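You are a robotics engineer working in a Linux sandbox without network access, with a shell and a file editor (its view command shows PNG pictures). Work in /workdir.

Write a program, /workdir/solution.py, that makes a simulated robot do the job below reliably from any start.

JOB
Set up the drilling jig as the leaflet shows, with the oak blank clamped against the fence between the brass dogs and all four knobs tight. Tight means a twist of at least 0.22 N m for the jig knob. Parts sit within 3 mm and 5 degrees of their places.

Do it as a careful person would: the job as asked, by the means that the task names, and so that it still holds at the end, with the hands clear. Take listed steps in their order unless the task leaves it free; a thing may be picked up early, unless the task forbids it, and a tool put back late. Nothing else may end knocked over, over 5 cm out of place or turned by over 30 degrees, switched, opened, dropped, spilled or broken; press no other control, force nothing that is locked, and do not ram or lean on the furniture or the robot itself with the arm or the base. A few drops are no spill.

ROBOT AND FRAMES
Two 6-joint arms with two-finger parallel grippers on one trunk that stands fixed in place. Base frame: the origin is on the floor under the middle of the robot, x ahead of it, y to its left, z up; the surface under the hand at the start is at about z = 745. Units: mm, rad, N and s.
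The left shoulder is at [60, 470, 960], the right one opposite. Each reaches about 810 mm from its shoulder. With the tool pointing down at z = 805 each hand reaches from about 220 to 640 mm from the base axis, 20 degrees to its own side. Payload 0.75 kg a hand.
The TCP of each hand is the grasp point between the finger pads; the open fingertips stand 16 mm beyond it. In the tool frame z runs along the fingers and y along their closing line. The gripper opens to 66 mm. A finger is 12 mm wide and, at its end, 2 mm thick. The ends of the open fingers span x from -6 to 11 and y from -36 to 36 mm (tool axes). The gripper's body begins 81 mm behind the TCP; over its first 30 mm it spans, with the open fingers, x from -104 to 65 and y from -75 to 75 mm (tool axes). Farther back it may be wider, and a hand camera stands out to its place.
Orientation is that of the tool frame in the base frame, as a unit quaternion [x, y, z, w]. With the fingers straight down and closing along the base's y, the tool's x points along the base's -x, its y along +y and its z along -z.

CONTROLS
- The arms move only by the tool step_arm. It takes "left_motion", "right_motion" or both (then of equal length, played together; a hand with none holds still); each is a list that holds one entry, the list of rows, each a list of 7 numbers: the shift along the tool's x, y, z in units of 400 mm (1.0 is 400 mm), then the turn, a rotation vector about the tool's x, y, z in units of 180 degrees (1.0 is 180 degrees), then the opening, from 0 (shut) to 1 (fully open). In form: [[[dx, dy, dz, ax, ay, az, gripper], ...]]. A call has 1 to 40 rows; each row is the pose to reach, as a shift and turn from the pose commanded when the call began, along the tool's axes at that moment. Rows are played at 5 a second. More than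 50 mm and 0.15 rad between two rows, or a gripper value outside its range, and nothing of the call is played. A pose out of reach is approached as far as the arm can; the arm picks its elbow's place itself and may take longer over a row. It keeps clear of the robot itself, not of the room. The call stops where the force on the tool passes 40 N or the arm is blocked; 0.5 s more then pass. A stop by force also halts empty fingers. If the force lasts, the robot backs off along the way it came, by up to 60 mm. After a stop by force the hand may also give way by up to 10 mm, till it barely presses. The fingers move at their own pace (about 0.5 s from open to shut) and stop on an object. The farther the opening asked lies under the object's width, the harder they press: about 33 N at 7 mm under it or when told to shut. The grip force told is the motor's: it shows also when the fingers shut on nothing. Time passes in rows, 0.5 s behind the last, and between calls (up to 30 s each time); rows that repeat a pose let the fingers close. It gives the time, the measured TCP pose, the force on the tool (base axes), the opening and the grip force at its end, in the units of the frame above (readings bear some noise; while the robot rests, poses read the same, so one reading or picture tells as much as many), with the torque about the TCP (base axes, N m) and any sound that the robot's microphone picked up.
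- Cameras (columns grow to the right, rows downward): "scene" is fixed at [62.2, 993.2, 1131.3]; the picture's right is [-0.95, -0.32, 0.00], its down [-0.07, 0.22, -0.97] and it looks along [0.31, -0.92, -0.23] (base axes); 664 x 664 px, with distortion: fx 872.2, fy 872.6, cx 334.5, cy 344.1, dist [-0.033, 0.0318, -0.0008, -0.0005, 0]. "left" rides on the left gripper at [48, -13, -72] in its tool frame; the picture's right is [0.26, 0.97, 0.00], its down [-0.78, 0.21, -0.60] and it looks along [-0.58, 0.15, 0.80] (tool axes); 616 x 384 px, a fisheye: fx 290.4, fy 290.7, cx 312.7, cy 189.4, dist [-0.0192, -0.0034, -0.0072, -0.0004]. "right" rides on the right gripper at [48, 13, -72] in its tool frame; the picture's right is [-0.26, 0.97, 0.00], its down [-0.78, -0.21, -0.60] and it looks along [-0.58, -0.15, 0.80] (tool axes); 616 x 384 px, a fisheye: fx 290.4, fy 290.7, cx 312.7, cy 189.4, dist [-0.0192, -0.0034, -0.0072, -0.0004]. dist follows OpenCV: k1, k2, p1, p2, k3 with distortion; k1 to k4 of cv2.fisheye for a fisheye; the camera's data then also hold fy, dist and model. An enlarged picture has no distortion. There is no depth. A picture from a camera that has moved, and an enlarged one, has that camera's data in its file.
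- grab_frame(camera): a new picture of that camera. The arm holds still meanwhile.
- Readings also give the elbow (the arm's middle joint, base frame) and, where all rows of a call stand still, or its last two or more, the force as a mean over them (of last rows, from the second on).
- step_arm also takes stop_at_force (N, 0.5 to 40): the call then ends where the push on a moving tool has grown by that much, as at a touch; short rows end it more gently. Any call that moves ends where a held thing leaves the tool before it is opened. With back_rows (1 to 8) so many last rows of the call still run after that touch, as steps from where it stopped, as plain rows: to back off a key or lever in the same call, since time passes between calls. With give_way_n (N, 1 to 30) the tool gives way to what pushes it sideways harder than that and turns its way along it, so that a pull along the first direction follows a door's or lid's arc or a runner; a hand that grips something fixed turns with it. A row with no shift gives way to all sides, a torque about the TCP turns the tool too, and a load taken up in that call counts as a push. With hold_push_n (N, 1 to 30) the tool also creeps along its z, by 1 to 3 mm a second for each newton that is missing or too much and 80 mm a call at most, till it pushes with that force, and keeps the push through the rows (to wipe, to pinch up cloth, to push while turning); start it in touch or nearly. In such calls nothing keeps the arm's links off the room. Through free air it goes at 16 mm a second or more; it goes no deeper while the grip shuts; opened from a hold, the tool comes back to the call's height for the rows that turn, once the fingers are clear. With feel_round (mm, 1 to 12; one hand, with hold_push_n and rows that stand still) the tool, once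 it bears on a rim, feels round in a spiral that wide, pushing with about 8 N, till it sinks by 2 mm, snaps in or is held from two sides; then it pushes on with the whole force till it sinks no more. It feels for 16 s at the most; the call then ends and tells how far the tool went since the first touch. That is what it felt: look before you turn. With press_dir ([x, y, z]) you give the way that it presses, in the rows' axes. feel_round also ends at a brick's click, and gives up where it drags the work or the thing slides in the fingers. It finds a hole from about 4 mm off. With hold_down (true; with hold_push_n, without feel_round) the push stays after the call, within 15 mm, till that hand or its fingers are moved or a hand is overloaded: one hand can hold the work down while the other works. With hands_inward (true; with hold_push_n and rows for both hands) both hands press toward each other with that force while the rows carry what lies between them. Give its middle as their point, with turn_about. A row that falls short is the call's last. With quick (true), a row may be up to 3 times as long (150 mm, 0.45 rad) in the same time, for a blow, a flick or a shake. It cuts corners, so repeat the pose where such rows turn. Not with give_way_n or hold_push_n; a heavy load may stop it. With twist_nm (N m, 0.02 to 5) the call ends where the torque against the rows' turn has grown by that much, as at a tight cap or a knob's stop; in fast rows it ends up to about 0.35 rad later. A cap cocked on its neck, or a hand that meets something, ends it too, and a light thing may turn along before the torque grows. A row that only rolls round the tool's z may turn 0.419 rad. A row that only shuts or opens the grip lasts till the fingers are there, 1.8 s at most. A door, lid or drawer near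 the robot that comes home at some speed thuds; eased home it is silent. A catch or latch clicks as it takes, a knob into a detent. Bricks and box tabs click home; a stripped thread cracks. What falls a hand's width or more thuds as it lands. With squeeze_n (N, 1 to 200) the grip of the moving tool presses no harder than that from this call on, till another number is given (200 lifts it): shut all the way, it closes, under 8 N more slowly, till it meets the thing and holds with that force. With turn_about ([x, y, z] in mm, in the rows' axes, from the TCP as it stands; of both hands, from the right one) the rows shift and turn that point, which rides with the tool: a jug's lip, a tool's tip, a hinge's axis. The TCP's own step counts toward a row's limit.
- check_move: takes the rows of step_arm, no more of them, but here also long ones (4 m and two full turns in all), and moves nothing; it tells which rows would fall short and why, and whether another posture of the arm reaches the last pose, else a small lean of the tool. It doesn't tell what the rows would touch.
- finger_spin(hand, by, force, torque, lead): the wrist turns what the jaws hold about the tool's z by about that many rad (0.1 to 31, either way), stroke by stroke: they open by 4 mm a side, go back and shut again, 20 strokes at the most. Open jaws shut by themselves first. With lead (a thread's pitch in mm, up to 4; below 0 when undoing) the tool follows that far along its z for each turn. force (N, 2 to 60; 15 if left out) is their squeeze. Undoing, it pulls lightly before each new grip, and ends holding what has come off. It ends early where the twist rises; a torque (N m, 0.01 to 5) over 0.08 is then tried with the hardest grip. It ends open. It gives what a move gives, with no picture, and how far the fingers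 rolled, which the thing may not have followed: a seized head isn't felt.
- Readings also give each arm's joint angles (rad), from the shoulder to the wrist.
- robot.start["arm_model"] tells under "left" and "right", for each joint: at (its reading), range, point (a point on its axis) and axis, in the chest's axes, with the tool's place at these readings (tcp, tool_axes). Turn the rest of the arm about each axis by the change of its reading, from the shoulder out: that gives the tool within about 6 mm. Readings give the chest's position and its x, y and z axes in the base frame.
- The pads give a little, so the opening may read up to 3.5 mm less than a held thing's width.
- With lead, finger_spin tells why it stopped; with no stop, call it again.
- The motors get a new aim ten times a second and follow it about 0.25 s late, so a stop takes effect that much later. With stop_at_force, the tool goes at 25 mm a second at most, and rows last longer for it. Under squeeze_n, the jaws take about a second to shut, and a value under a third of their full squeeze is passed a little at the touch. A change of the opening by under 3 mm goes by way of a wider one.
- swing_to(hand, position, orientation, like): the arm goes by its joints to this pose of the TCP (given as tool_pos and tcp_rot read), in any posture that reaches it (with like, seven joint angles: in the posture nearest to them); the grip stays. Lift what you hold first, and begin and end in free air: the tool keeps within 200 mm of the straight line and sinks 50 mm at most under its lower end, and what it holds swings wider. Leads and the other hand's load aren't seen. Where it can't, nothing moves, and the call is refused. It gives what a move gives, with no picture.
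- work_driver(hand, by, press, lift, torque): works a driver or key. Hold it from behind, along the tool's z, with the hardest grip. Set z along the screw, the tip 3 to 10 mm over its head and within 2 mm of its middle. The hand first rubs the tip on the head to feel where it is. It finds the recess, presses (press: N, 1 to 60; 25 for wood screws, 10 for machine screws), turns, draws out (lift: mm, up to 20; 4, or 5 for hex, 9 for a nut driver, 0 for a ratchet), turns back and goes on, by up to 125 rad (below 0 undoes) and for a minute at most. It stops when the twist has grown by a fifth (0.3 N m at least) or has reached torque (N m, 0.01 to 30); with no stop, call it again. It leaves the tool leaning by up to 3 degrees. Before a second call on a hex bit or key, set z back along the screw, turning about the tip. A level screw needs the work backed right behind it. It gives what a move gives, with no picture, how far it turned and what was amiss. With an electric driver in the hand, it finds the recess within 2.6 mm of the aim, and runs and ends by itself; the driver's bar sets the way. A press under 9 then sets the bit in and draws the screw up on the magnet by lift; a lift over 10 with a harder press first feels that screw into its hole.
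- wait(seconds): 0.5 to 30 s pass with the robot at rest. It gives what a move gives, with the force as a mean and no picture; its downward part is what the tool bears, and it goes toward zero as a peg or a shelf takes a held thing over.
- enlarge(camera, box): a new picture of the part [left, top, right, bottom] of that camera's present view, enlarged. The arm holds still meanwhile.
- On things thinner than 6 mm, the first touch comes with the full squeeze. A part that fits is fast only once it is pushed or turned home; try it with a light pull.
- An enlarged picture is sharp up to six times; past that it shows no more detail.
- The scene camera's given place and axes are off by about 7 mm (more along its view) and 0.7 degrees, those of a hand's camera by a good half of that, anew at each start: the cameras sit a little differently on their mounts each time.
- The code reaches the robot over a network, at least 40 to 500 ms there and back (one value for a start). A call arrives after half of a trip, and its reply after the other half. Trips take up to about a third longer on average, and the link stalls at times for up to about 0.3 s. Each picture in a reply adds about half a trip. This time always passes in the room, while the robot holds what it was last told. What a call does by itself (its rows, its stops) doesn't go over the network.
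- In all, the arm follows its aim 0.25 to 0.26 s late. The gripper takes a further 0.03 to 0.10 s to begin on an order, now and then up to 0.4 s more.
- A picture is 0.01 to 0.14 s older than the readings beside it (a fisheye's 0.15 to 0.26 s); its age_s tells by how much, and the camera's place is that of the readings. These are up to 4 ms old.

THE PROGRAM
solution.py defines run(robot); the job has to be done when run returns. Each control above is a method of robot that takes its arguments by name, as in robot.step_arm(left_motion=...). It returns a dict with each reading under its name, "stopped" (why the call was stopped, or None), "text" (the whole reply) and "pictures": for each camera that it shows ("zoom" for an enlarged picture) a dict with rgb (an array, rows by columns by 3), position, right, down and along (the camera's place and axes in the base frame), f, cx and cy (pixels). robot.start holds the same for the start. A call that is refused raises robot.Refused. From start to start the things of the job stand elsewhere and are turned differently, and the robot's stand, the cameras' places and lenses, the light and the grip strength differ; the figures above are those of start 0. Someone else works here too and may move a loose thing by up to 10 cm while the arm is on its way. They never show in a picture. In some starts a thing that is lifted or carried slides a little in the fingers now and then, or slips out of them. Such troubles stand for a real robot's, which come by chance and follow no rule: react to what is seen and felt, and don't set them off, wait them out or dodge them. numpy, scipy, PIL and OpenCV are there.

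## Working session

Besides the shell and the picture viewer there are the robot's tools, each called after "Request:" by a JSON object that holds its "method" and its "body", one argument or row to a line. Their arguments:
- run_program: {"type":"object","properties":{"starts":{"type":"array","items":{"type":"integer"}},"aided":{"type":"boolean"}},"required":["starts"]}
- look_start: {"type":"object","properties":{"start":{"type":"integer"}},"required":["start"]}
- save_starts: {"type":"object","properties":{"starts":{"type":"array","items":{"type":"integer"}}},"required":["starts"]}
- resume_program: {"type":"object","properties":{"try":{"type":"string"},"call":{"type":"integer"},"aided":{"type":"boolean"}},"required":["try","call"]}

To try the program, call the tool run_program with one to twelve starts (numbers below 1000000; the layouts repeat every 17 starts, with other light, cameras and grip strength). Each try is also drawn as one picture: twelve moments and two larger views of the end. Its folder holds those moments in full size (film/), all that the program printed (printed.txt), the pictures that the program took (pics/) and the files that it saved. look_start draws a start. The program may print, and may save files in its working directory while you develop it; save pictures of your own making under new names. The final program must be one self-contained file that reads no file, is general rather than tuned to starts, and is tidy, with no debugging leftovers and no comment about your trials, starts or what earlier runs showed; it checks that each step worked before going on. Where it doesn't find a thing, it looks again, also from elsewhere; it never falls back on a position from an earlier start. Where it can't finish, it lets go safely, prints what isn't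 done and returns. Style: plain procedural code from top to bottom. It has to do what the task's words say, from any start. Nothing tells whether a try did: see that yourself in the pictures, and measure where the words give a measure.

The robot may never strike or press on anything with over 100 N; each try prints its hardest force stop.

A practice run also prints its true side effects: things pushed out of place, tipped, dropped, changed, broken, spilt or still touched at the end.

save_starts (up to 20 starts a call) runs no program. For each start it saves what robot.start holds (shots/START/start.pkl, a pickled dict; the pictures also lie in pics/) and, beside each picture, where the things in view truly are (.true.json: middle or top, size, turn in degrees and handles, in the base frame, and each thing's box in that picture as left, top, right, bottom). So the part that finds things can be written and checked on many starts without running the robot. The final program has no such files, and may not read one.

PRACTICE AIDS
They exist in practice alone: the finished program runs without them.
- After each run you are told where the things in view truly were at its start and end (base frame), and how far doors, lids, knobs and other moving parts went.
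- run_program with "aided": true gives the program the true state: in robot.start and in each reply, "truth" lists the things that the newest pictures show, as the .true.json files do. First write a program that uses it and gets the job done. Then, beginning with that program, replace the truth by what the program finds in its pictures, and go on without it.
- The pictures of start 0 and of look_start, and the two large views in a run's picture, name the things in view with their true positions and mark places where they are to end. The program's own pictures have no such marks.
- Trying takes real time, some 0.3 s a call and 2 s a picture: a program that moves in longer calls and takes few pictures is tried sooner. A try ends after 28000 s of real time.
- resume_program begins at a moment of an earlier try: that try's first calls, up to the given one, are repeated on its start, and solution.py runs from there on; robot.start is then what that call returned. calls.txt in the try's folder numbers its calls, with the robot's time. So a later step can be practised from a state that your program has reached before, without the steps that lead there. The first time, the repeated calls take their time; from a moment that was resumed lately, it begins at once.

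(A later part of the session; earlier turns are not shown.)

```bash
cd /workdir; cat src/p2*.py
```

```text
# ---------------------------------------------------------------- shapes
# A part's frame lies in the middle of its underside, x along its length. An edge point is a
# row of: position, direction, the normals of its two faces and the way out of the part.

def edge_line(a, b, first, second, out, step):
    a, b = np.array(a, float), np.array(b, float)
    count = max(3, int(length(b - a) / step))
    points = a + (np.arange(count)[:, None] + 0.5) / count * (b - a)
    return np.hstack([points, np.tile(np.r_[(b - a) / length(b - a), first, second, out], (count, 1))])


def edge_ring(centre, radius, face=Z, hole=False, count=20):
    angles = np.arange(count) * 2 * np.pi / count
    radial = np.c_[np.cos(angles), np.sin(angles), 0 * angles]
    faces = np.tile(face, (count, 1))
    rest = (0 * radial, -radial) if hole else (radial, radial + faces)
    return np.hstack([centre + radius * radial, np.cross(Z, radial), faces, *rest])


def edge_box(half_x, half_y, height, step):
    half, rows = np.array([half_x, half_y, height / 2]), []
    for k in range(3):
        i, j = (k + 1) % 3, (k + 2) % 3
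        along = np.eye(3)[k] * (half[k] - 1)
        for first in (np.eye(3)[i], -np.eye(3)[i]):
            for second in (np.eye(3)[j], -np.eye(3)[j]):
                middle = height / 2 * Z + (first + second) * (half - 0.15)
                rows.append(edge_line(middle - along, middle + along, first, second, first + second, step))
    return np.vstack(rows)


def edge_rim(centre, half_x, half_y, step, hole):
    corners = np.array(centre) + np.array([[-1, -1, 0], [1, -1, 0], [1, 1, 0], [-1, 1, 0]]) * [half_x, half_y, 0]
    return np.vstack([edge_line(corners[k], corners[(k + 1) % 4], Z, *((0 * Z, -out) if hole else (out, out)), step)
                      for k, out in enumerate((-Y, X, Y, -X))])


def edge_holes(places, radius, height):
    return [edge_ring(np.array([x, 0, z]), radius, face, True, 12) for x in places for z, face in ((height, Z), (0, -Z))]


def knob_outline(z, face):
    angles = np.arange(48) * np.pi / 24
    radius = 18.6 + 2.3 * np.cos(6 * angles)
    points = np.c_[radius * np.cos(angles), radius * np.sin(angles), 0 * angles + z]
    along = np.roll(points, -1, 0) - np.roll(points, 1, 0)
    along /= np.linalg.norm(along, axis=1)[:, None]
    out = np.cross(along, Z)
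    return np.hstack([points, along, np.tile(face, (48, 1)), out, out])


STUDS = [(70, -120, 79), (70, 120, 79), (-22, -55, 75), (-22, 55, 75)]

# edges; rods (x, y, radius, bottom, top) whose outline depends on the view;
# solids (x, y, half length, half width or 0 if round, bottom, top); period of the part's symmetry
SHAPES = {
    'plate': dict(edges=np.vstack([edge_rim((0, 0, 30), 99.85, 149.85, 7, False), edge_rim((29, 0, 30), 25.6, 25.6, 4, True)]
                                  + [edge_ring(np.array([x, side * y, 30]), radius, Z, True)
                                     for x, y, radius in ((30, 90.2, 9.9), (-70, 55, 8.45)) for side in (-1, 1)]),
                  rods=[(x, y, 4, 33, top - 2) for x, y, top in STUDS],
                  solids=[(0, 0, 100, 150, 0, 30)] + [(x, y, 4, 0, 30, top) for x, y, top in STUDS],
                  period=2 * np.pi),
    'strip': dict(edges=edge_box(50, 4, 8, 4), rods=[], solids=[(0, 0, 50, 4, 0, 8)], period=np.pi),
    'insert': dict(edges=edge_box(25, 25, 18, 3), rods=[], solids=[(0, 0, 25, 25, 0, 18)], period=np.pi / 2),
    'fence': dict(edges=np.vstack([edge_box(150, 14, 36, 6)] + edge_holes((-120, 120), 4.9, 36)), rods=[],
                  solids=[(0, 0, 150, 14, 0, 36)], period=np.pi),
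    'blank': dict(edges=edge_box(80, 25, 18, 4), rods=[], solids=[(0, 0, 80, 25, 0, 18)], period=np.pi),
    'arm': dict(edges=np.vstack([edge_box(60, 12, 14, 4)] + edge_holes((0, -48), 5.1, 14)), rods=[],
                solids=[(0, 0, 60, 12, 0, 14)], period=2 * np.pi),
    'dog': dict(edges=np.vstack([edge_ring(39.6 * Z, 9.1), edge_ring(0.4 * Z, 9.1, -Z)]), rods=[(0, 0, 9.5, 3, 37)],
                solids=[(0, 0, 9.5, 0, 0, 40)], period=0),
    'post': dict(edges=np.vstack([edge_ring(36 * Z, 7.9), edge_ring(0.3 * Z, 7.8, -Z), edge_ring(43.6 * Z, 4.2, count=10)]),
                 rods=[(0, 0, 8, 2, 34), (0, 0, 4.4, 37, 43)], solids=[(0, 0, 8, 0, 0, 36), (0, 0, 4.4, 0, 36, 45)], period=0),
    'washer': dict(edges=np.vstack([edge_ring(2 * Z, 12, count=32), edge_ring(0 * Z, 12, -Z, count=32)] + edge_holes((0,), 4.5, 2)),
                   rods=[], solids=[(0, 0, 12, 0, 0, 2)], period=0),
    'knob': dict(edges=np.vstack([knob_outline(21.6, Z), knob_outline(12.5, -Z), edge_ring(23 * Z, 5.8, Z, True, 24),
                                  edge_ring(23 * Z, 4.2, Z, True, 16), edge_ring(0 * Z, 10.5, -Z)]),
                 rods=[(0, 0, 10.5, 1, 9)], solids=[(0, 0, 10.5, 0, 0, 12), (0, 0, 20.5, 0, 12, 23)], period=np.pi / 3),
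}

# cross-sections of a finger in the tool frame: z, least x, greatest x, inner and outer y beyond half the opening
FINGER = np.array([[16, -2.5, 7.8, 0, 2], [0, -9.5, 12, 0.5, 10], [-27, -21, 19, 3, 23],
                   [-41, -27, 28, 4, 28], [-62, -27, 28, 4, 28]], float)


def outline(kind, eye):
    """The edge points of a part that face an eye (in the part's frame), and which are on its silhouette."""
    rows = [SHAPES[kind]['edges']]
    for x, y, radius, bottom, top in SHAPES[kind]['rods']:
        towards = np.array([eye[0] - x, eye[1] - y, 0])
        if length(towards) > radius + 1:
            for side in (-1, 1):
                out = rot(side * np.arccos(radius / length(towards)) * Z) @ towards / length(towards)
                foot = np.array([x, y, 0]) + radius * out
                rows.append(edge_line(foot + bottom * Z, foot + top * Z, towards / length(towards), 0 * Z, out, 2.5))
    rows = np.vstack(rows)
    sight = eye - rows[:, :3]
    sight /= np.linalg.norm(sight, axis=1)[:, None]
    first, second = (sight * rows[:, 6:9]).sum(1), (sight * rows[:, 9:12]).sum(1)
    rim = np.minimum(first, second) <= 0
    seen = (np.maximum(first, second) > 0) & (rim | (np.minimum(first, second) > 0.2))
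    if kind == 'knob':
        at_grip = rows[:, :2] + sight[:, :2] * ((14 - rows[:, 2:3]) / np.maximum(sight[:, 2:], 0.05))
        seen &= (rows[:, 2] > 12) | (np.linalg.norm(at_grip, axis=1) > 20)
    return rows[seen], rim[seen] | (kind == 'plate')


def shadowed(points, eye, things):
    """Which points the eye cannot see behind the solids of the given (kind, pose) pairs."""
    hidden = np.zeros(len(points), bool)
    for kind, T in things:
        local = inv(T)
        origin = apply(local, eye)
        ray = apply(local, points) - origin + 1e-9
        for x, y, half_x, half_y, bottom, top in SHAPES[kind]['solids']:
            reach = np.array([half_x, half_y or half_x]) + 0.7
            a = (np.r_[[x, y] - reach, bottom + 0.4] - origin) / ray
            b = (np.r_[[x, y] + reach, top - 0.4] - origin) / ray
            enter, leave = np.minimum(a, b).max(1), np.maximum(a, b).min(1)
            hidden |= (enter < leave) & (enter < 0.99) & (leave > 0)
    return hidden


# ---------------------------------------------------------------- pictures

def project(view, points):
    Q = apply(inv(view['camera']), points)
    radius = np.hypot(Q[..., 0], Q[..., 1]) + 1e-9
    angle = np.arctan2(radius, Q[..., 2])
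    square, k = np.minimum(angle * angle, 1.5), view['dist']
    scale = angle * (1 + square * (k[0] + square * (k[1] + square * (k[2] + square * k[3])))) / radius
    return np.stack([Q[..., 0] * scale * view['f'] + view['cx'], Q[..., 1] * scale * view['fy'] + view['cy']], -1)


def sample(image, uv, outside=0):
    uv = np.asarray(uv, np.float32)
    if uv.ndim == 2:
        return sample(image, uv[None], outside)[0]
    return cv2.remap(image, uv[..., 0], uv[..., 1], cv2.INTER_LINEAR, borderValue=outside)


def aim_view(view):
    view['tool'] = true_pose(view['hand'], view['q'])
    view['camera'] = view['tool'] @ ARMS[view['hand']]['mount'] @ ARMS[view['hand']]['lens']


def past_fingers(view):
    mask = cv2.erode((cv2.blur(view['rgb'].max(2), (5, 5)) > 6).astype(np.uint8), np.ones((9, 9), np.uint8))
    for side in (-1, 1):
        corners = [project(view, apply(view['tool'], [[x, side * (view['width'] / 2 + y), z + 0.7]
                                                     for x in (x0 - 1, x1 + 1) for y in (y0 - 0.8, y1 + 1)]))
                   for z, x0, x1, y0, y1 in FINGER]
        for pair in zip(corners, corners[1:]):
            cv2.fillConvexPoly(mask, cv2.convexHull(np.round(np.vstack(pair)).astype(np.int32)), 0)
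    return mask


def make_view(h, picture):
    """A picture with its camera's calibrated pose and a mask of the pixels that show the room."""
    arm = ARMS[h]
    view = {key: picture[key] for key in ('rgb', 'f', 'fy', 'cx', 'cy', 'dist')}
    axes = Rotation.from_matrix(np.array([picture['right'], picture['down'], picture['along']]).T).as_matrix()
    T, J = chain(h, arm['q'], True)
    lens = arm.setdefault('lens', inv(T) @ pose(picture['position'], axes))
    arm['q'] = arm['q'] + np.linalg.solve(J, gap(T, pose(picture['position'], axes) @ inv(lens)))
    view.update(hand=h, q=arm['q'], width=arm['width'])
    aim_view(view)
    dark = (cv2.GaussianBlur(view['rgb'], (0, 0), 1).max(2) < 66).astype(np.uint8)
    labels = cv2.connectedComponents(cv2.morphologyEx(dark, cv2.MORPH_OPEN, np.ones((3, 3), np.uint8)))[1]
    border = np.unique(np.r_[labels[-1], labels[:, 0], labels[:, -1]])
    blocked = np.isin(labels, border[border > 0]).astype(np.uint8)
    view['clear'] = 1 - cv2.dilate(blocked, np.ones((7, 7), np.uint8))
    view['open'] = past_fingers(view)
    return view


def look(h):
    return make_view(h, WORLD['robot'].grab_frame(camera=h)['pictures'][h])


def ramp(value, zero, one):
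    return np.clip((value - zero) / (one - zero), 0, 1)


def likeness(view, kind):
    """For each pixel, from 0 to 1, how well its colour, taken relative to the mat's, suits a kind of
    thing. Where the red is overexposed, the warmth is guessed from the other two colours."""
    image = cv2.GaussianBlur(view['rgb'], (0, 0), 0.8).astype(np.float32)
    if kind == 'plate':
        pale = image.min(2)
        return ramp(pale / np.percentile(pale[view['clear'] > 0], 88), 0.66, 0.86).astype(np.float32)
    red, green, blue = np.log(image / ARMS[view['hand']]['tint'] + 0.03).transpose(2, 0, 1)
    light, warm, yellow = (red + green + blue) / 3, red - green, green - blue
    warm = np.where(image[..., 0] > 248, np.maximum(warm, np.minimum(0.8 * yellow, 0.3)), warm)
    crimson, brass = ramp(warm - yellow, 0.35, 0.65), ramp(yellow - 0.5 * warm, 0.3, 0.5)
    oak = ramp(yellow, 0.1, 0.18) * ramp(warm, 0.08, 0.16) * ramp(warm, 0.46, 0.38) * (1 - brass)
    return {'mat': lambda: ramp(np.hypot(warm, yellow), 0.11, 0.06) * ramp(np.abs(light), 0.55, 0.4),
            'arm': lambda: crimson,
            'dog': lambda: brass,
            'post': lambda: ramp(-warm - yellow, 0.35, 0.7),
            'fence': lambda: ramp(warm, 0.26, 0.37) * (1 - crimson) * (1 - brass),
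            'knob': lambda: ramp(-light, 0.35, 0.65) * ramp(np.hypot(warm - 0.08, yellow), 0.3, 0.18),
            'washer': lambda: ramp(warm - yellow, 0.04, 0.1) * ramp(np.abs(warm + yellow), 0.17, 0.09) * ramp(light, -0.6, -0.4),
            }.get(kind, lambda: oak)().astype(np.float32)


def mask_for(view, kind):
    """The black knobs cannot be told from the fingers by colour, so they use the fingers' known shape."""
    return view['open' if kind == 'knob' else 'clear']


def edge_offsets(image, mask, uv, normal, reach, signed):
    """How far along its normal each edge point lies from the nearest strong edge of the picture,
    whether there is one, and how much brighter its inner side is (from -1 to 1)."""
    steps = np.arange(-reach - 1.5, reach + 1.51, 0.5)
    line = uv[:, None] + steps[None, :, None] * normal[:, None]
    along = np.c_[-normal[:, 1], normal[:, 0]][:, None]
    profile = (sample(image, line - along) + sample(image, line) + sample(image, line + along)) / 3
    change = profile[:, :-4] - profile[:, 4:]
    strength = np.maximum(change, 0) * 60 if signed else np.linalg.norm(change, axis=2) / 2
    middle, steps = strength[:, 1:-1], steps[3:-3]
    peak = (middle >= strength[:, :-2]) & (middle > strength[:, 2:]) & (sample(mask, line[:, 3:-3]) > 0)
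    score = peak * np.minimum(middle, 40) * np.exp(-(steps / reach) ** 2)
    best, rows = score.argmax(1), np.arange(len(uv))
    a, b, c = (strength[rows, best + k] for k in range(3))
    glare = 0 * b if signed else np.tanh(change[rows, best + 1].mean(1) / 60)
    return steps[best] + 0.25 * (a - c) / np.minimum(a - 2 * b + c, -1e-6), (score.max(1) > 0) & (b > 5), glare


def edge_terms(kind, member, T, view, image, reach, others):
    """Offsets of the edges of a part, which sits at member in the frame T, in one view; and their derivatives
    by a twist in that frame and by glare, which widens whatever is bright. A grey image is a colour's likeness."""
    eye = view['camera'][:3, 3]
    rows, rim = outline(kind, apply(inv(T @ member), eye))
    rows = rows[rim] if image.ndim == 2 else rows
    rows = rows @ np.kron(np.eye(5), member[:3, :3].T) + np.r_[member[:3, 3], np.zeros(12)]
    points = apply(T, rows[:, :3])
    uv = project(view, points)
    mask = mask_for(view, kind)
    keep = (sample(mask, uv) > 0) & (uv.min(1) > 3) & np.all(uv < np.array(mask.shape[::-1]) - 4, 1)
    keep &= ~shadowed(points, eye, [other for other in others if other[0] != kind or kind != 'fence'])
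    if not keep.any():
        return np.zeros((0, 7)), np.zeros(0), np.zeros(0, bool), len(rows)
    total, rows, points, uv = len(rows), rows[keep], points[keep], uv[keep]
    slope = np.stack([(project(view, points + 0.1 * T[:3, k]) - uv) / 0.1 for k in range(3)], 2)
    along, out = (np.einsum('nij,nj->ni', slope, rows[:, k:k + 3]) for k in (3, 12))
    normal = np.c_[-along[:, 1], along[:, 0]] / (np.linalg.norm(along, axis=1)[:, None] + 1e-9)
    normal *= np.where((normal * out).sum(1) < 0, -1, 1)[:, None]
    pull = np.einsum('ni,nij->nj', normal, slope)
    offsets, found, glare = edge_offsets(image, mask, uv, normal, reach, image.ndim == 2)
    return np.c_[pull, np.cross(rows[:, :3], pull), glare], offsets, found, total


def fit(kind, start, views, spread, reaches, others=(), frame=None, by_colour=0, riders=()):
    """Fit a part's edges to the views. Spread: how far (mm, degrees) it may lie from the start, in
    the axes of frame (the base's by default). The first by_colour rounds use the colour's outline.
    Riders: kinds and places of parts that are fixed to it."""
    axes = start[:3, :3] if frame is None else frame[:3, :3].T @ start[:3, :3]
    root = np.diag([0, 0, 0, 0, 0, 0, 1 / 0.4])
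    root[:6, :6] = np.kron(np.eye(2), axes) / (np.array(spread) * [1, 1, 1, DEG, DEG, DEG])[:, None]
    prior, T = root.T @ root, start
    images = [likeness(view, kind) for view in views] if by_colour else None
    for k, reach in enumerate(reaches):
        if k == by_colour:
            images = [view['rgb'].astype(np.float32) for view in views]
        terms = [edge_terms(*member, T, view, image, reach, others)
                 for view, image in zip(views, images) for member in [(kind, pose()), *riders]]
        J, offsets, found = (np.concatenate([term[n] for term in terms]) for n in range(3))
        away = inv(start) @ T
        away, d = np.r_[away[:3, 3], turn_of(away[:3, :3]), 0], np.zeros(7)
        for width in (1.0, 0.5, 0.3, 0.25, 0.25):
            weight = found / (1 + ((offsets - J @ d) / (width * reach)) ** 2) ** 2 / (0.3 * reach) ** 2
            information = J.T @ (J * weight[:, None]) + prior
            d = np.linalg.solve(information, J.T @ (weight * offsets) - prior @ away)
        T = T @ twist(d[:6])
    good = int((found & (np.abs(offsets - J @ d) < 0.9)).sum())
    return dict(pose=T, good=good, match=good / max(len(found), 1), seen=len(found) / max(sum(t[3] for t in terms), 1),
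                covariance=np.linalg.inv(information)[:6, :6], glare=d[6])


def from_above(views, kind, z, low, high, cell):
    """A map of the colour's likeness on the level z, averaged over the views, and how often each cell is seen."""
    xs, ys = np.meshgrid(np.arange(low[0], high[0], cell), np.arange(low[1], high[1], cell))
    points = np.stack([xs, ys, 0 * xs + z], -1)
    total, count = np.zeros(xs.shape, np.float32), np.zeros(xs.shape, np.float32)
    for view in views:
        uv = project(view, points)
        sight = view['camera'][:3, 3] - points
        weight = sample(mask_for(view, kind), uv) * (sight[..., 2] / np.linalg.norm(sight, axis=2)) ** 4
        total += weight * sample(likeness(view, kind), uv)
        count += weight
    return total / np.maximum(count, 1e-6), count


def footprint(half_x, half_y, yaw, cell, rim):
    """A kernel that averages over a rectangle (or disc) and subtracts the mean of a rim around it."""
    size = int((np.hypot(half_x, half_y) + 1.5 * rim) / cell) + 1
    xs, ys = np.meshgrid(*[np.arange(-size, size + 1) * cell] * 2)
    u, v = xs * np.cos(yaw) + ys * np.sin(yaw), ys * np.cos(yaw) - xs * np.sin(yaw)
    beyond = np.maximum(np.abs(u) - half_x, np.abs(v) - half_y) if half_y else np.hypot(u, v) - half_x
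    inside, around = (beyond < 0) & (beyond > -2 * rim), (beyond > 0.2 * rim) & (beyond < 1.2 * rim)
    return (inside / inside.sum() - 0.7 * around / around.sum()).astype(np.float32)


def peaks(image, half_x, half_y, yaws, low, cell, rim, most, least):
    """The best places (score, x, y, yaw) for a footprint in a map."""
    scores = np.array([cv2.filter2D(image, -1, footprint(half_x, half_y, yaw, cell, rim), borderType=cv2.BORDER_CONSTANT)
                       for yaw in yaws])
    best, found = scores.max(0), []
    while len(found) < most and best.max() > least:
        row, column = np.unravel_index(best.argmax(), best.shape)
        found.append((float(best[row, column]), low[0] + column * cell, low[1] + row * cell, yaws[scores[:, row, column].argmax()]))
        cv2.circle(best, (int(column), int(row)), int(max(0.6 * half_x, 20) / cell), -1.0, -1)
    return found


def search_plate(view, others=()):
    """Find the plate anywhere in a view, also with a camera that is some degrees off."""
    low, high = (250, -650), (800, 350)
    pale, count = from_above([view], 'plate', MAT + 30, low, high, 5)
    pale = np.where(count > 0.02, pale, 0.5).astype(np.float32)
    fits = []
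    for _, x, y, yaw in peaks(pale, 100, 150, np.arange(-36, 37, 6) * DEG, low, 5, 22, 4, 0.2):
        for dx, dy in ((0, 0), (15, 0), (-15, 0), (30, 0), (-30, 0), (0, 20), (0, -20)):
            start = pose([x + dx, y + dy, MAT], rot(yaw * Z))
            fits.append(fit('plate', start, [view], (40, 40, 20, 4, 4, 8), (24, 18, 14, 10, 7, 5, 4, 3, 2, 2), others, by_colour=5))
            if fits[-1]['match'] > 0.7 and fits[-1]['good'] > 120:
                return fits[-1]
    best = max(fits, key=lambda f: f['good'], default=None)
    return best if best and best['match'] > 0.55 and best['good'] > 70 else None
```

```bash
cd /workdir; cat src/p3.py src/p4.py
```

```text
# ---------------------------------------------------------------- clearance and travel

MAP_LOW, MAP_SIZE = np.array([50, -950]), (1700, 900)


def block(low, high, step):
    """Points on the faces of a box."""
    grid = np.stack(np.meshgrid(*[np.linspace(a, b, int((b - a) / step) + 2) for a, b in zip(low, high)]), -1).reshape(-1, 3)
    return grid[np.any(np.isclose(grid, low) | np.isclose(grid, high), 1)]


def finger_points():
    slices = []
    for z in np.r_[np.arange(16, -30, -2.0), np.arange(-30, -63, -4.0)]:
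        x0, x1, y0, y1 = (np.interp(-z, -FINGER[:, 0], FINGER[:, k]) for k in range(1, 5))
        ring = block((x0, y0, 0), (x1, y1, 9), 4)
        slices.append(ring[np.isclose(ring[:, 2], 3)] * [1, 1, 0] + z * Z)
    return np.vstack(slices)


ONE_FINGER = finger_points()
BODY = np.vstack([block((-22, -75, -111), (22, 75, -68), 10), block((22, -26, -111), (65, 26, -81), 9),
                  block((38, -25, -90), (60, 25, -68), 7), block((-104, -30, -125), (-22, 30, -81), 10),
                  block((-38, -40, -240), (38, 40, -111), 14)])


def fingers(opening):
    one = ONE_FINGER + opening / 2 * Y
    return np.vstack([one, one * [1, -1, 1]])


def solid_corners(solid):
    x, y, half_x, half_y, bottom, top = solid
    if half_y:
        rim = np.array([[-1, -1], [1, -1], [1, 1], [-1, 1]]) * [half_x, half_y]
    else:
        rim = half_x * np.c_[np.cos(np.arange(16) * np.pi / 8), np.sin(np.arange(16) * np.pi / 8)]
    return np.vstack([np.c_[rim + [x, y], np.full(len(rim), z)] for z in (bottom, top)])


def part_points(kind):
    shape = SHAPES[kind]
    return np.vstack([shape['edges'][:, :3]] + [solid_corners(solid) for solid in shape['solids']])


def things(*left_out):
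    """Kind and pose of the plate and of every part that lies somewhere known."""
    return [(p['kind'], p['pose']) for p in [WORLD['plate']] + PARTS
            if p['pose'] is not None and not any(p is other for other in left_out)]


def raise_map(heights, corners, z):
    hull = cv2.convexHull((corners[:, :2] - MAP_LOW).astype(np.float32))[:, 0]
    x0, y0 = np.maximum(hull.min(0).astype(int) - 1, 0)
    x1, y1 = np.maximum(hull.max(0).astype(int) + 2, 0)
    window = heights[y0:y1, x0:x1]
    if window.size:
        inside = np.zeros(window.shape, np.uint8)
        cv2.fillConvexPoly(inside, np.round((hull - [x0, y0]) * 16).astype(np.int32), 1, shift=4)
        np.maximum(window, inside * np.float32(z), out=window)


def height_map(items, leaflet=True):
    """How high the room reaches over each square millimetre, with the given things in it."""
    heights = np.full(MAP_SIZE, TABLE, np.float32)
    heights[:, :170 - MAP_LOW[0]] = 840
    (x0, y0), (x1, y1) = WORLD['mat']
    raise_map(heights, np.array([[x0, y0], [x1, y0], [x1, y1], [x0, y1]]), MAT)
    for rise in range(0, 280 * leaflet, 10):
        foot, middle = x1 + 5 + 0.55 * rise, (y0 + y1) / 2
        raise_map(heights, np.array([[x, middle + y] for x in (foot, foot + 200) for y in (-230, 230)]), TABLE + rise + 10)
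    for kind, T in items:
        for solid in SHAPES[kind]['solids']:
            corners = apply(T, solid_corners(solid))
            raise_map(heights, corners, corners[:, 2].max())
    return heights


def widened(heights, margin):
    return cv2.dilate(heights, cv2.getStructuringElement(cv2.MORPH_ELLIPSE, (2 * margin + 1,) * 2))


def headroom(heights, points):
    cells = np.clip(np.round(points[:, :2] - MAP_LOW).astype(int), 0, np.array(MAP_SIZE[::-1]) - 1)
    return float((points[:, 2] - heights[cells[:, 1], cells[:, 0]]).min())


def joints_near(h, T):
    """Joints for T, or for the nearest pose towards the shoulder that the arm reaches."""
    back = (SHOULDER[h] - T[:3, 3]) * [1, 1, 0]
    for distance in (0, 4, 8, 14, 20, 30, 45):
        q = joints_for(h, shifted(T, back / length(back) * distance))
        if q is not None:
            return q
    return None


def moving_points(h):
    arm = ARMS[h]
    points = [fingers(arm['opening'])[::4], BODY[::2]]
    if arm['held']:
        points.append(apply(arm['held']['grip'], part_points(arm['held']['kind'])))
    return np.vstack(points)


def travel(h, goal, opening=None):
    """Rise as far as the way needs, swing across by the joints and sink onto the goal pose."""
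    arm, other = ARMS[h], 'left' if h == 'right' else 'right'
    if not ARMS[other]['parked']:
        park(other)
    arm['parked'] = False
    return cross(h, goal, opening)


def cross(h, goal, opening=None):
    arm = ARMS[h]
    heights, points, start = widened(height_map(things()), 12), moving_points(h), true_pose(h)
    last, route = joints_near(h, goal), None
    if last is None:
        return False
    lowest = min(start[2, 3], goal[2, 3])
    for level in lowest + np.arange(0, 260, 15):
        up, down = (joints_near(h, shifted(T, max(level - T[2, 3], 0) * Z)) for T in (start, goal))
        if up is None or down is None:
            continue
        route = [up, down, last]
        count = int(np.abs(down - up).max() / 0.04) + 2
        if all(headroom(heights, apply(true_pose(h, up + (down - up) * s), points)) > 14 for s in np.linspace(0, 1, count)):
            break
    route = [q for q, before in zip(route or [last], [arm['q']] + (route or [])) if np.abs(q - before).max() > 0.002]
    arrived = not route or not drive(h, route, 26.0 if arm['held'] else 38.0, opening)['stopped']
    if arm['adrift']:
        resync(h, arm['command'])
    return arrived


def park(h):
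    side = np.sign(SHOULDER[h][1])
    cross(h, hand_pose([300, side * 440, 990], -side * 10 * DEG))
    ARMS[h]['parked'] = True


# ---------------------------------------------------------------- calibration

def viewpoint(h, target, distance, yaw, tilt, roll=0.0):
    """The tool pose from which the camera sees the target in the free space above the fingers."""
    T = hand_pose(target, yaw, tilt, roll)
    side = 13 * np.sign(-SHOULDER[h][1])
    return T @ pose(-(LENS + side * Y) - distance * np.array([-0.33, -side * 0.007, 0.94]))


def bearing(h, point):
    return np.arctan2(point[1] - SHOULDER[h][1], point[0] - SHOULDER[h][0])


def add_sighting(view, found):
    relative = inv(view['camera']) @ found['pose']
    back = inv(relative)
    carry = np.block([[back[:3, :3], np.cross(back[:3, 3], back[:3, :3].T).T], [np.zeros((3, 3)), back[:3, :3]]])
    noise = carry @ np.diag([0.15] * 3 + [0.0005] * 3) ** 2 @ carry.T
    covariance = found['covariance'] + noise
    arm = ARMS[view['hand']]
    arm['sightings'].append((view['q'], arm['lens'] @ relative, np.linalg.cholesky(np.linalg.inv(covariance)).T))


def solve_errors():
    """Find the errors of both arms, and the plate's place, that explain all sightings of the plate."""
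    scale = np.array([0.04] * 6 + [4.0] * 3 + [0.007] * 3 + [5.0] * 3 + [0.007] * 3)
    plate = WORLD['plate']

    def residuals(x):
        plate['pose'] = pose([x[0], x[1], MAT], rot(x[2] * Z))
        back, rows = inv(plate['pose']), [x[3:]]
        for h, errors in zip(ARMS, x[3:].reshape(2, 18)):
            set_errors(h, errors * scale)
            for q, relative, root in ARMS[h]['sightings']:
                D = back @ true_pose(h, q) @ ARMS[h]['mount'] @ relative
                rows.append(root @ np.r_[D[:3, 3], cv2.Rodrigues(D[:3, :3])[0].ravel()])
        return np.concatenate(rows)

    x = np.concatenate([[*plate['pose'][:2, 3], heading(plate['pose'])]] + [arm['errors'] / scale for arm in ARMS.values()])
    for _ in range(3):
        r = residuals(x)
        J = np.array([(residuals(x + 1e-3 * e) - r) / 1e-3 for e in np.eye(len(x))]).T
        x = x - np.linalg.lstsq(J, r, rcond=None)[0]
    return np.linalg.norm(residuals(x)[36:].reshape(-1, 6), axis=1)


def calibration_poses(h, count):
    """Reachable, clear and widely differing poses from which an arm's camera sees the plate."""
    random = np.random.default_rng(1)
    centre = apply(WORLD['plate']['pose'], [0, 0, 30])
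    heights, points = widened(height_map(things()), 25), moving_points(h)
    options = []
    for _ in range(2500):
        target = centre + random.uniform([-50, -70, 0], [30, 70, 0])
        T = viewpoint(h, target, random.uniform(190, 380), bearing(h, centre) + random.uniform(-100, 100) * DEG,
                      random.uniform(-30, 48) * DEG, random.uniform(-28, 28) * DEG)
        q = joints_for(h, T, 0.08)
        if q is not None and 900 < T[2, 3] < 1060 and T[0, 3] > 260 and abs(q[3]) < 1.2 and headroom(heights, apply(T, points)) > 55:
            options.append((q, T))
    weight, chosen = np.array([3, 2, 1.5, 1.2, 1.5, 0.8]), [ARMS[h]['q']]
    poses = []
    while options and len(poses) < count:
        q, T = options.pop(int(np.argmax([min(length((q - c) * weight) for c in chosen) for q, _ in options])))
        chosen.append(q)
        poses.append((q, T))
    return poses


def calibrate(h, count):
    arm, views = ARMS[h], []
    poses = calibration_poses(h, count)
    while poses:
        travel(h, poses.pop(int(np.argmin([np.abs(q - arm['q']).max() for q, _ in poses])))[1])
        view = look(h)
        found = fit('plate', WORLD['plate']['pose'], [view], (15, 15, 15, 3, 3, 3), (16, 10, 6, 4, 3, 2, 2), by_colour=3)
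        if found['match'] < 0.7:
            found = search_plate(view)
        if found and found['good'] > 60:
            add_sighting(view, found)
            misfit = solve_errors()
        views.append(view)
    print('calibrated', h, len(arm['sightings']), misfit)  # dev
    return views


def inspect(h, target, distance, yaw=0.0):
    """Go where the camera sees the target from about that far, as steeply as the reach allows, and look."""
    heights, points = widened(height_map(things()), 12), moving_points(h)
    for tilt in (-15, -5, 5, 15, 25, 35, 45):
        for turn in (0, 0.5, 1):
            T = viewpoint(h, target, distance, yaw + turn * wrap(bearing(h, target) - yaw), tilt * DEG)
            if joints_for(h, T, 0.03) is not None and headroom(heights, apply(T, points)) > 20:
                travel(h, T)
                return look(h)
    return None


def views_of(targets, distance, yaw=0.0):
    """Look at each target, with the nearer hand or else the other."""
    views = []
    for target in targets:
        near, far = ('left', 'right') if target[1] > 0 else ('right', 'left')
        views.append(inspect(near, target, distance, yaw) or inspect(far, target, distance, yaw))
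    return [view for view in views if view]


# ---------------------------------------------------------------- finding things

MAT_HALF = np.array([170.0, 400.0])
STOCK = {'fence': 1, 'blank': 1, 'insert': 1, 'arm': 2, 'dog': 2, 'post': 2, 'knob': 4, 'washer': 4}


def learn_tint(h, views):
    """The mat's colour in one camera, taken from all round the plate."""
    band = apply(WORLD['plate']['pose'], [[x, side * y, 0] for x in range(-200, 100, 10) for y in (175, 240, 310) for side in (-1, 1)])
    colours = []
    for view in views:
        uv = project(view, band)
        colours.append(sample(view['rgb'], uv)[sample(view['clear'], uv) > 0])
    ARMS[h]['tint'] = np.median(np.vstack(colours), 0).astype(np.float32)


def measure_mat(views):
    low, high = WORLD['mat'] + [[-120], [120]]
    green, count = from_above(views, 'mat', MAT, low, high, 3)
    green = np.where(count > 0.02, green, 0.4).astype(np.float32)
    for _, x, y, _ in peaks(green, MAT_HALF[0] - 3, MAT_HALF[1] - 3, [0.0], low, 3, 12, 1, 0.2):
        WORLD['mat'] = np.array([x, y]) + [-MAT_HALF, MAT_HALF]


def rests(kind):
    """The ways a part can lie on a level surface: its pose about the middle of its footprint, the
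    footprint's half sizes and its height."""
    solids = np.array(SHAPES[kind]['solids'])
    half_x, half_y, height = solids[:, 2].max(), solids[:, 3].max(), solids[:, 5].max()
    ways = [(pose(), half_x, half_y, height)]
    if kind == 'washer':
        ways.insert(0, (pose(8 * Z), half_x, half_y, height + 16))
    if kind in ('dog', 'post'):
        ways.append((pose([-height / 2, 0, half_x], rot(np.pi / 2 * Y)), height / 2, half_x, 2 * half_x))
    if kind in ('arm', 'fence', 'blank', 'insert'):
        ways.append((pose([0, height / 2, half_y], rot(np.pi / 2 * X)), half_x, height / 2, 2 * half_y))
    return ways


def middle_of(kind, T):
    return apply(T, SHAPES[kind]['solids'][-1][5] / 2 * Z)


def within(point, kind, T):
    """Whether another part with its middle at the point would have to overlap this one."""
    _, _, half_x, half_y, _, top = np.array(SHAPES[kind]['solids']).max(0)
    x, y, z = apply(inv(T), point)
    return kind not in ('plate', 'strip') and abs(x) < half_x + 5 and abs(y) < (half_y or half_x) + 5 and -12 < z < top + 10 * (kind == 'washer')


def best_views(kind, T, views, count):
    def worth(view):
        uv = project(view, apply(T, SHAPES[kind]['edges'][::3, :3]))
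        return (sample(mask_for(view, kind), uv) > 0).mean() / length(view['camera'][:3, 3] - T[:3, 3])
    return [view for view in sorted(views, key=worth)[::-1][:count] if worth(view) > 0]


def filled(kind, T, views, others):
    """How much of the part's supposed picture has its colour."""
    points = np.vstack([solid_corners(solid) for solid in SHAPES[kind]['solids']])
    centre = points.mean(0)
    points = apply(T, np.vstack([centre + (points - centre) * share for share in (0.45, 0.6, 0.75)]))
    values = []
    for view in views:
        uv = project(view, points)
        seen = (sample(mask_for(view, kind), uv) > 0) & ~shadowed(points, view['camera'][:3, 3], others)
        values += list(sample(likeness(view, kind), uv)[seen])
    return float(np.mean(values)) if values else 0.0


def try_place(kind, start, views, others, level):
    """Fit a part from a rough pose; level: it lies flat on what is under it."""
    spread = (15, 15, 0.7, 0.4, 0.4, 15) if level else (15, 15, 6, 15, 15, 15)
    size = 290 / min(length(view['camera'][:3, 3] - start[:3, 3]) for view in views)
    found = fit(kind, start, views, spread, (max(10, 8 * size), 7, 5, 3, 3, 2, 2), others, by_colour=3)
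    found['score'] = found['match'] * min(1, found['good'] / 25) - (0 if level else 0.06)
    return found


def search(kind, views, low, high, levels, most):
    """Parts of a kind that lie at about these levels within a rectangle and are not known yet, the surest first."""
    others, candidates, period = things(), [], SHAPES[kind]['period']
    ground = height_map([(p['kind'], p['pose']) for p in [WORLD['plate']] + mounted()], False)
    for level, (way, (rest, half_x, half_y, height)) in product(levels, enumerate(rests(kind))):
        colour = from_above(views, kind, level + height / 2, low, high, 2)[0]
        yaws = np.arange(0, np.pi / 2 if half_x == half_y else np.pi, min(0.3, 8 / half_x)) if half_y else [0.0]
        for _, x, y, yaw in peaks(colour, half_x, half_y, yaws, low, 2, 6, STOCK[kind] + 3, 0.22):
            floor = -headroom(ground, np.array([[x, y, 0]]))
            for flip in (0, np.pi) if half_y and (kind == 'post' or period > 4) else (0, period / 2) if kind == 'knob' else (0,):
                start = pose([x, y, floor], rot((yaw + flip) * Z)) @ rest
                near = best_views(kind, start, views, 3)
                if not near or abs(floor - level) > 14:
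                    continue
                found = try_place(kind, start, near, others, True)
                if found['match'] < 0.85 and len(near) > 1 and kind != 'washer':
                    found = max(found, try_place(kind, start, near, others, False), key=lambda f: f['score'])
                doubts = sum(k == kind and length(p - middle_of(kind, found['pose'])) < 12 for k, p in WORLD['refuted'])
                candidates.append((found['score'] * 0.8 ** doubts * (0.95 if way else 1), found['pose'], near))
    chosen = []
    for _ in range(most):
        scores = [dict(score=score * min(1.0, filled(kind, T, near, others) / 0.45), pose=T) for score, T, near in candidates
                  if not any(within(middle_of(kind, T), *thing) for thing in others)]
        if scores:
            chosen.append(max(scores, key=lambda found: found['score']))
            others.append((kind, chosen[-1]['pose']))
    return chosen


def mounted():
    return [part for part in PARTS if part['home'] is not None]


def missing(kind):
    """The parts of a kind that are neither in a hand nor at a known place."""
    return [p for p in PARTS if p['kind'] == kind and p['pose'] is None and not any(arm['held'] is p for arm in ARMS.values())]


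def locate(kinds, views, bounds, least, levels=(MAT - 3,)):
    """Give the missing parts the places that the views show; says whether none is missing then."""
    for kind in kinds:
        parts = missing(kind)
        for part, found in zip(parts, search(kind, views, *bounds, levels, len(parts)) if parts and views else []):
            print('  found', kind, found['pose'][:3, 3], 'tilt %.0f score %.2f' % (np.degrees(np.arccos(min(1, found['pose'][2, 2]))), found['score']))  # dev
            if found['score'] > least:
                part['pose'] = found['pose']
    return not any(missing(kind) for kind in kinds)


def add_strips():
    """The washers lie in pairs on thin strips of wood, which the fingers have to miss."""
    washers = [p['pose'][:3, 3] for p in PARTS if p['kind'] == 'washer' and p['pose'] is not None]
    for k, a in enumerate(washers):
        for b in washers[:k]:
            if length(a - b) < 85:
                PARTS.append(new_part('strip', pose([*(a + b)[:2] / 2, MAT], rot(np.arctan2(*(a - b)[1::-1]) * Z))))


def new_part(kind, T=None):
    """Home: its pose in the plate's frame once it is mounted. Failed: the grasps that did not work on it."""
    return dict(kind=kind, pose=T, home=None, failed=[], staged=0)


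def round_the_plate(offsets):
    return [np.r_[WORLD['plate']['pose'][:2, 3] + offset, MAT] for offset in offsets]


def first_survey():
    return views_of(round_the_plate([(70, 300), (-70, 300), (-200, 300), (-200, 70), (-200, -100), (-190, -340), (-50, -380), (90, -340)]), 290)


def second_survey():
    return views_of(round_the_plate([(40, -420), (-130, -420), (-130, -240), (40, -220), (-20, 0), (-170, -10), (-140, 220), (30, 220),
                                     (40, 390), (-140, 390)]), 250, 0.3)


def table_survey():
    return views_of([np.array([x, y, TABLE]) for y in range(700, -701, -200) for x in (250, 430, 610)], 270, -0.3)


def look_for(kind, last=None):
    """Seek a missing part: round the place where it was last, then all over the mat, then all over the table."""
    levels, count, views = (MAT - 3, MAT + 30, MAT + 48, MAT + 66), len(missing(kind)), []
    if last is not None:
        centre = np.r_[last[:2, 3], MAT]
        for yaw, offsets in ((0.0, [(-20, 45, 0), (20, -45, 0)]), (0.5, [(70, 60, 0), (-80, 60, 0), (-80, -60, 0), (70, -60, 0)])):
            views += views_of(centre + offsets, 250, yaw)
            reach = 135 + np.array(SHAPES[kind]['solids'])[:, 2].max()
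            locate([kind], views, centre[:2] + [[-reach], [reach]], 0.6, levels)
            if len(missing(kind)) < count:
                break
    for survey, margin, least in ((first_survey, 90, 0.6), (second_survey, 90, 0.53), (table_survey, 400, 0.45)):
        if len(missing(kind)) == count:
            views += survey()
            locate([kind], views, WORLD['mat'] + [[-min(margin, 120), -margin], [min(margin, 120), margin]], least, levels)
    WORLD['log'] += [('search', view, 'plate', WORLD['plate'].copy()) for view in views]  # dev
    return len(missing(kind)) < count
```

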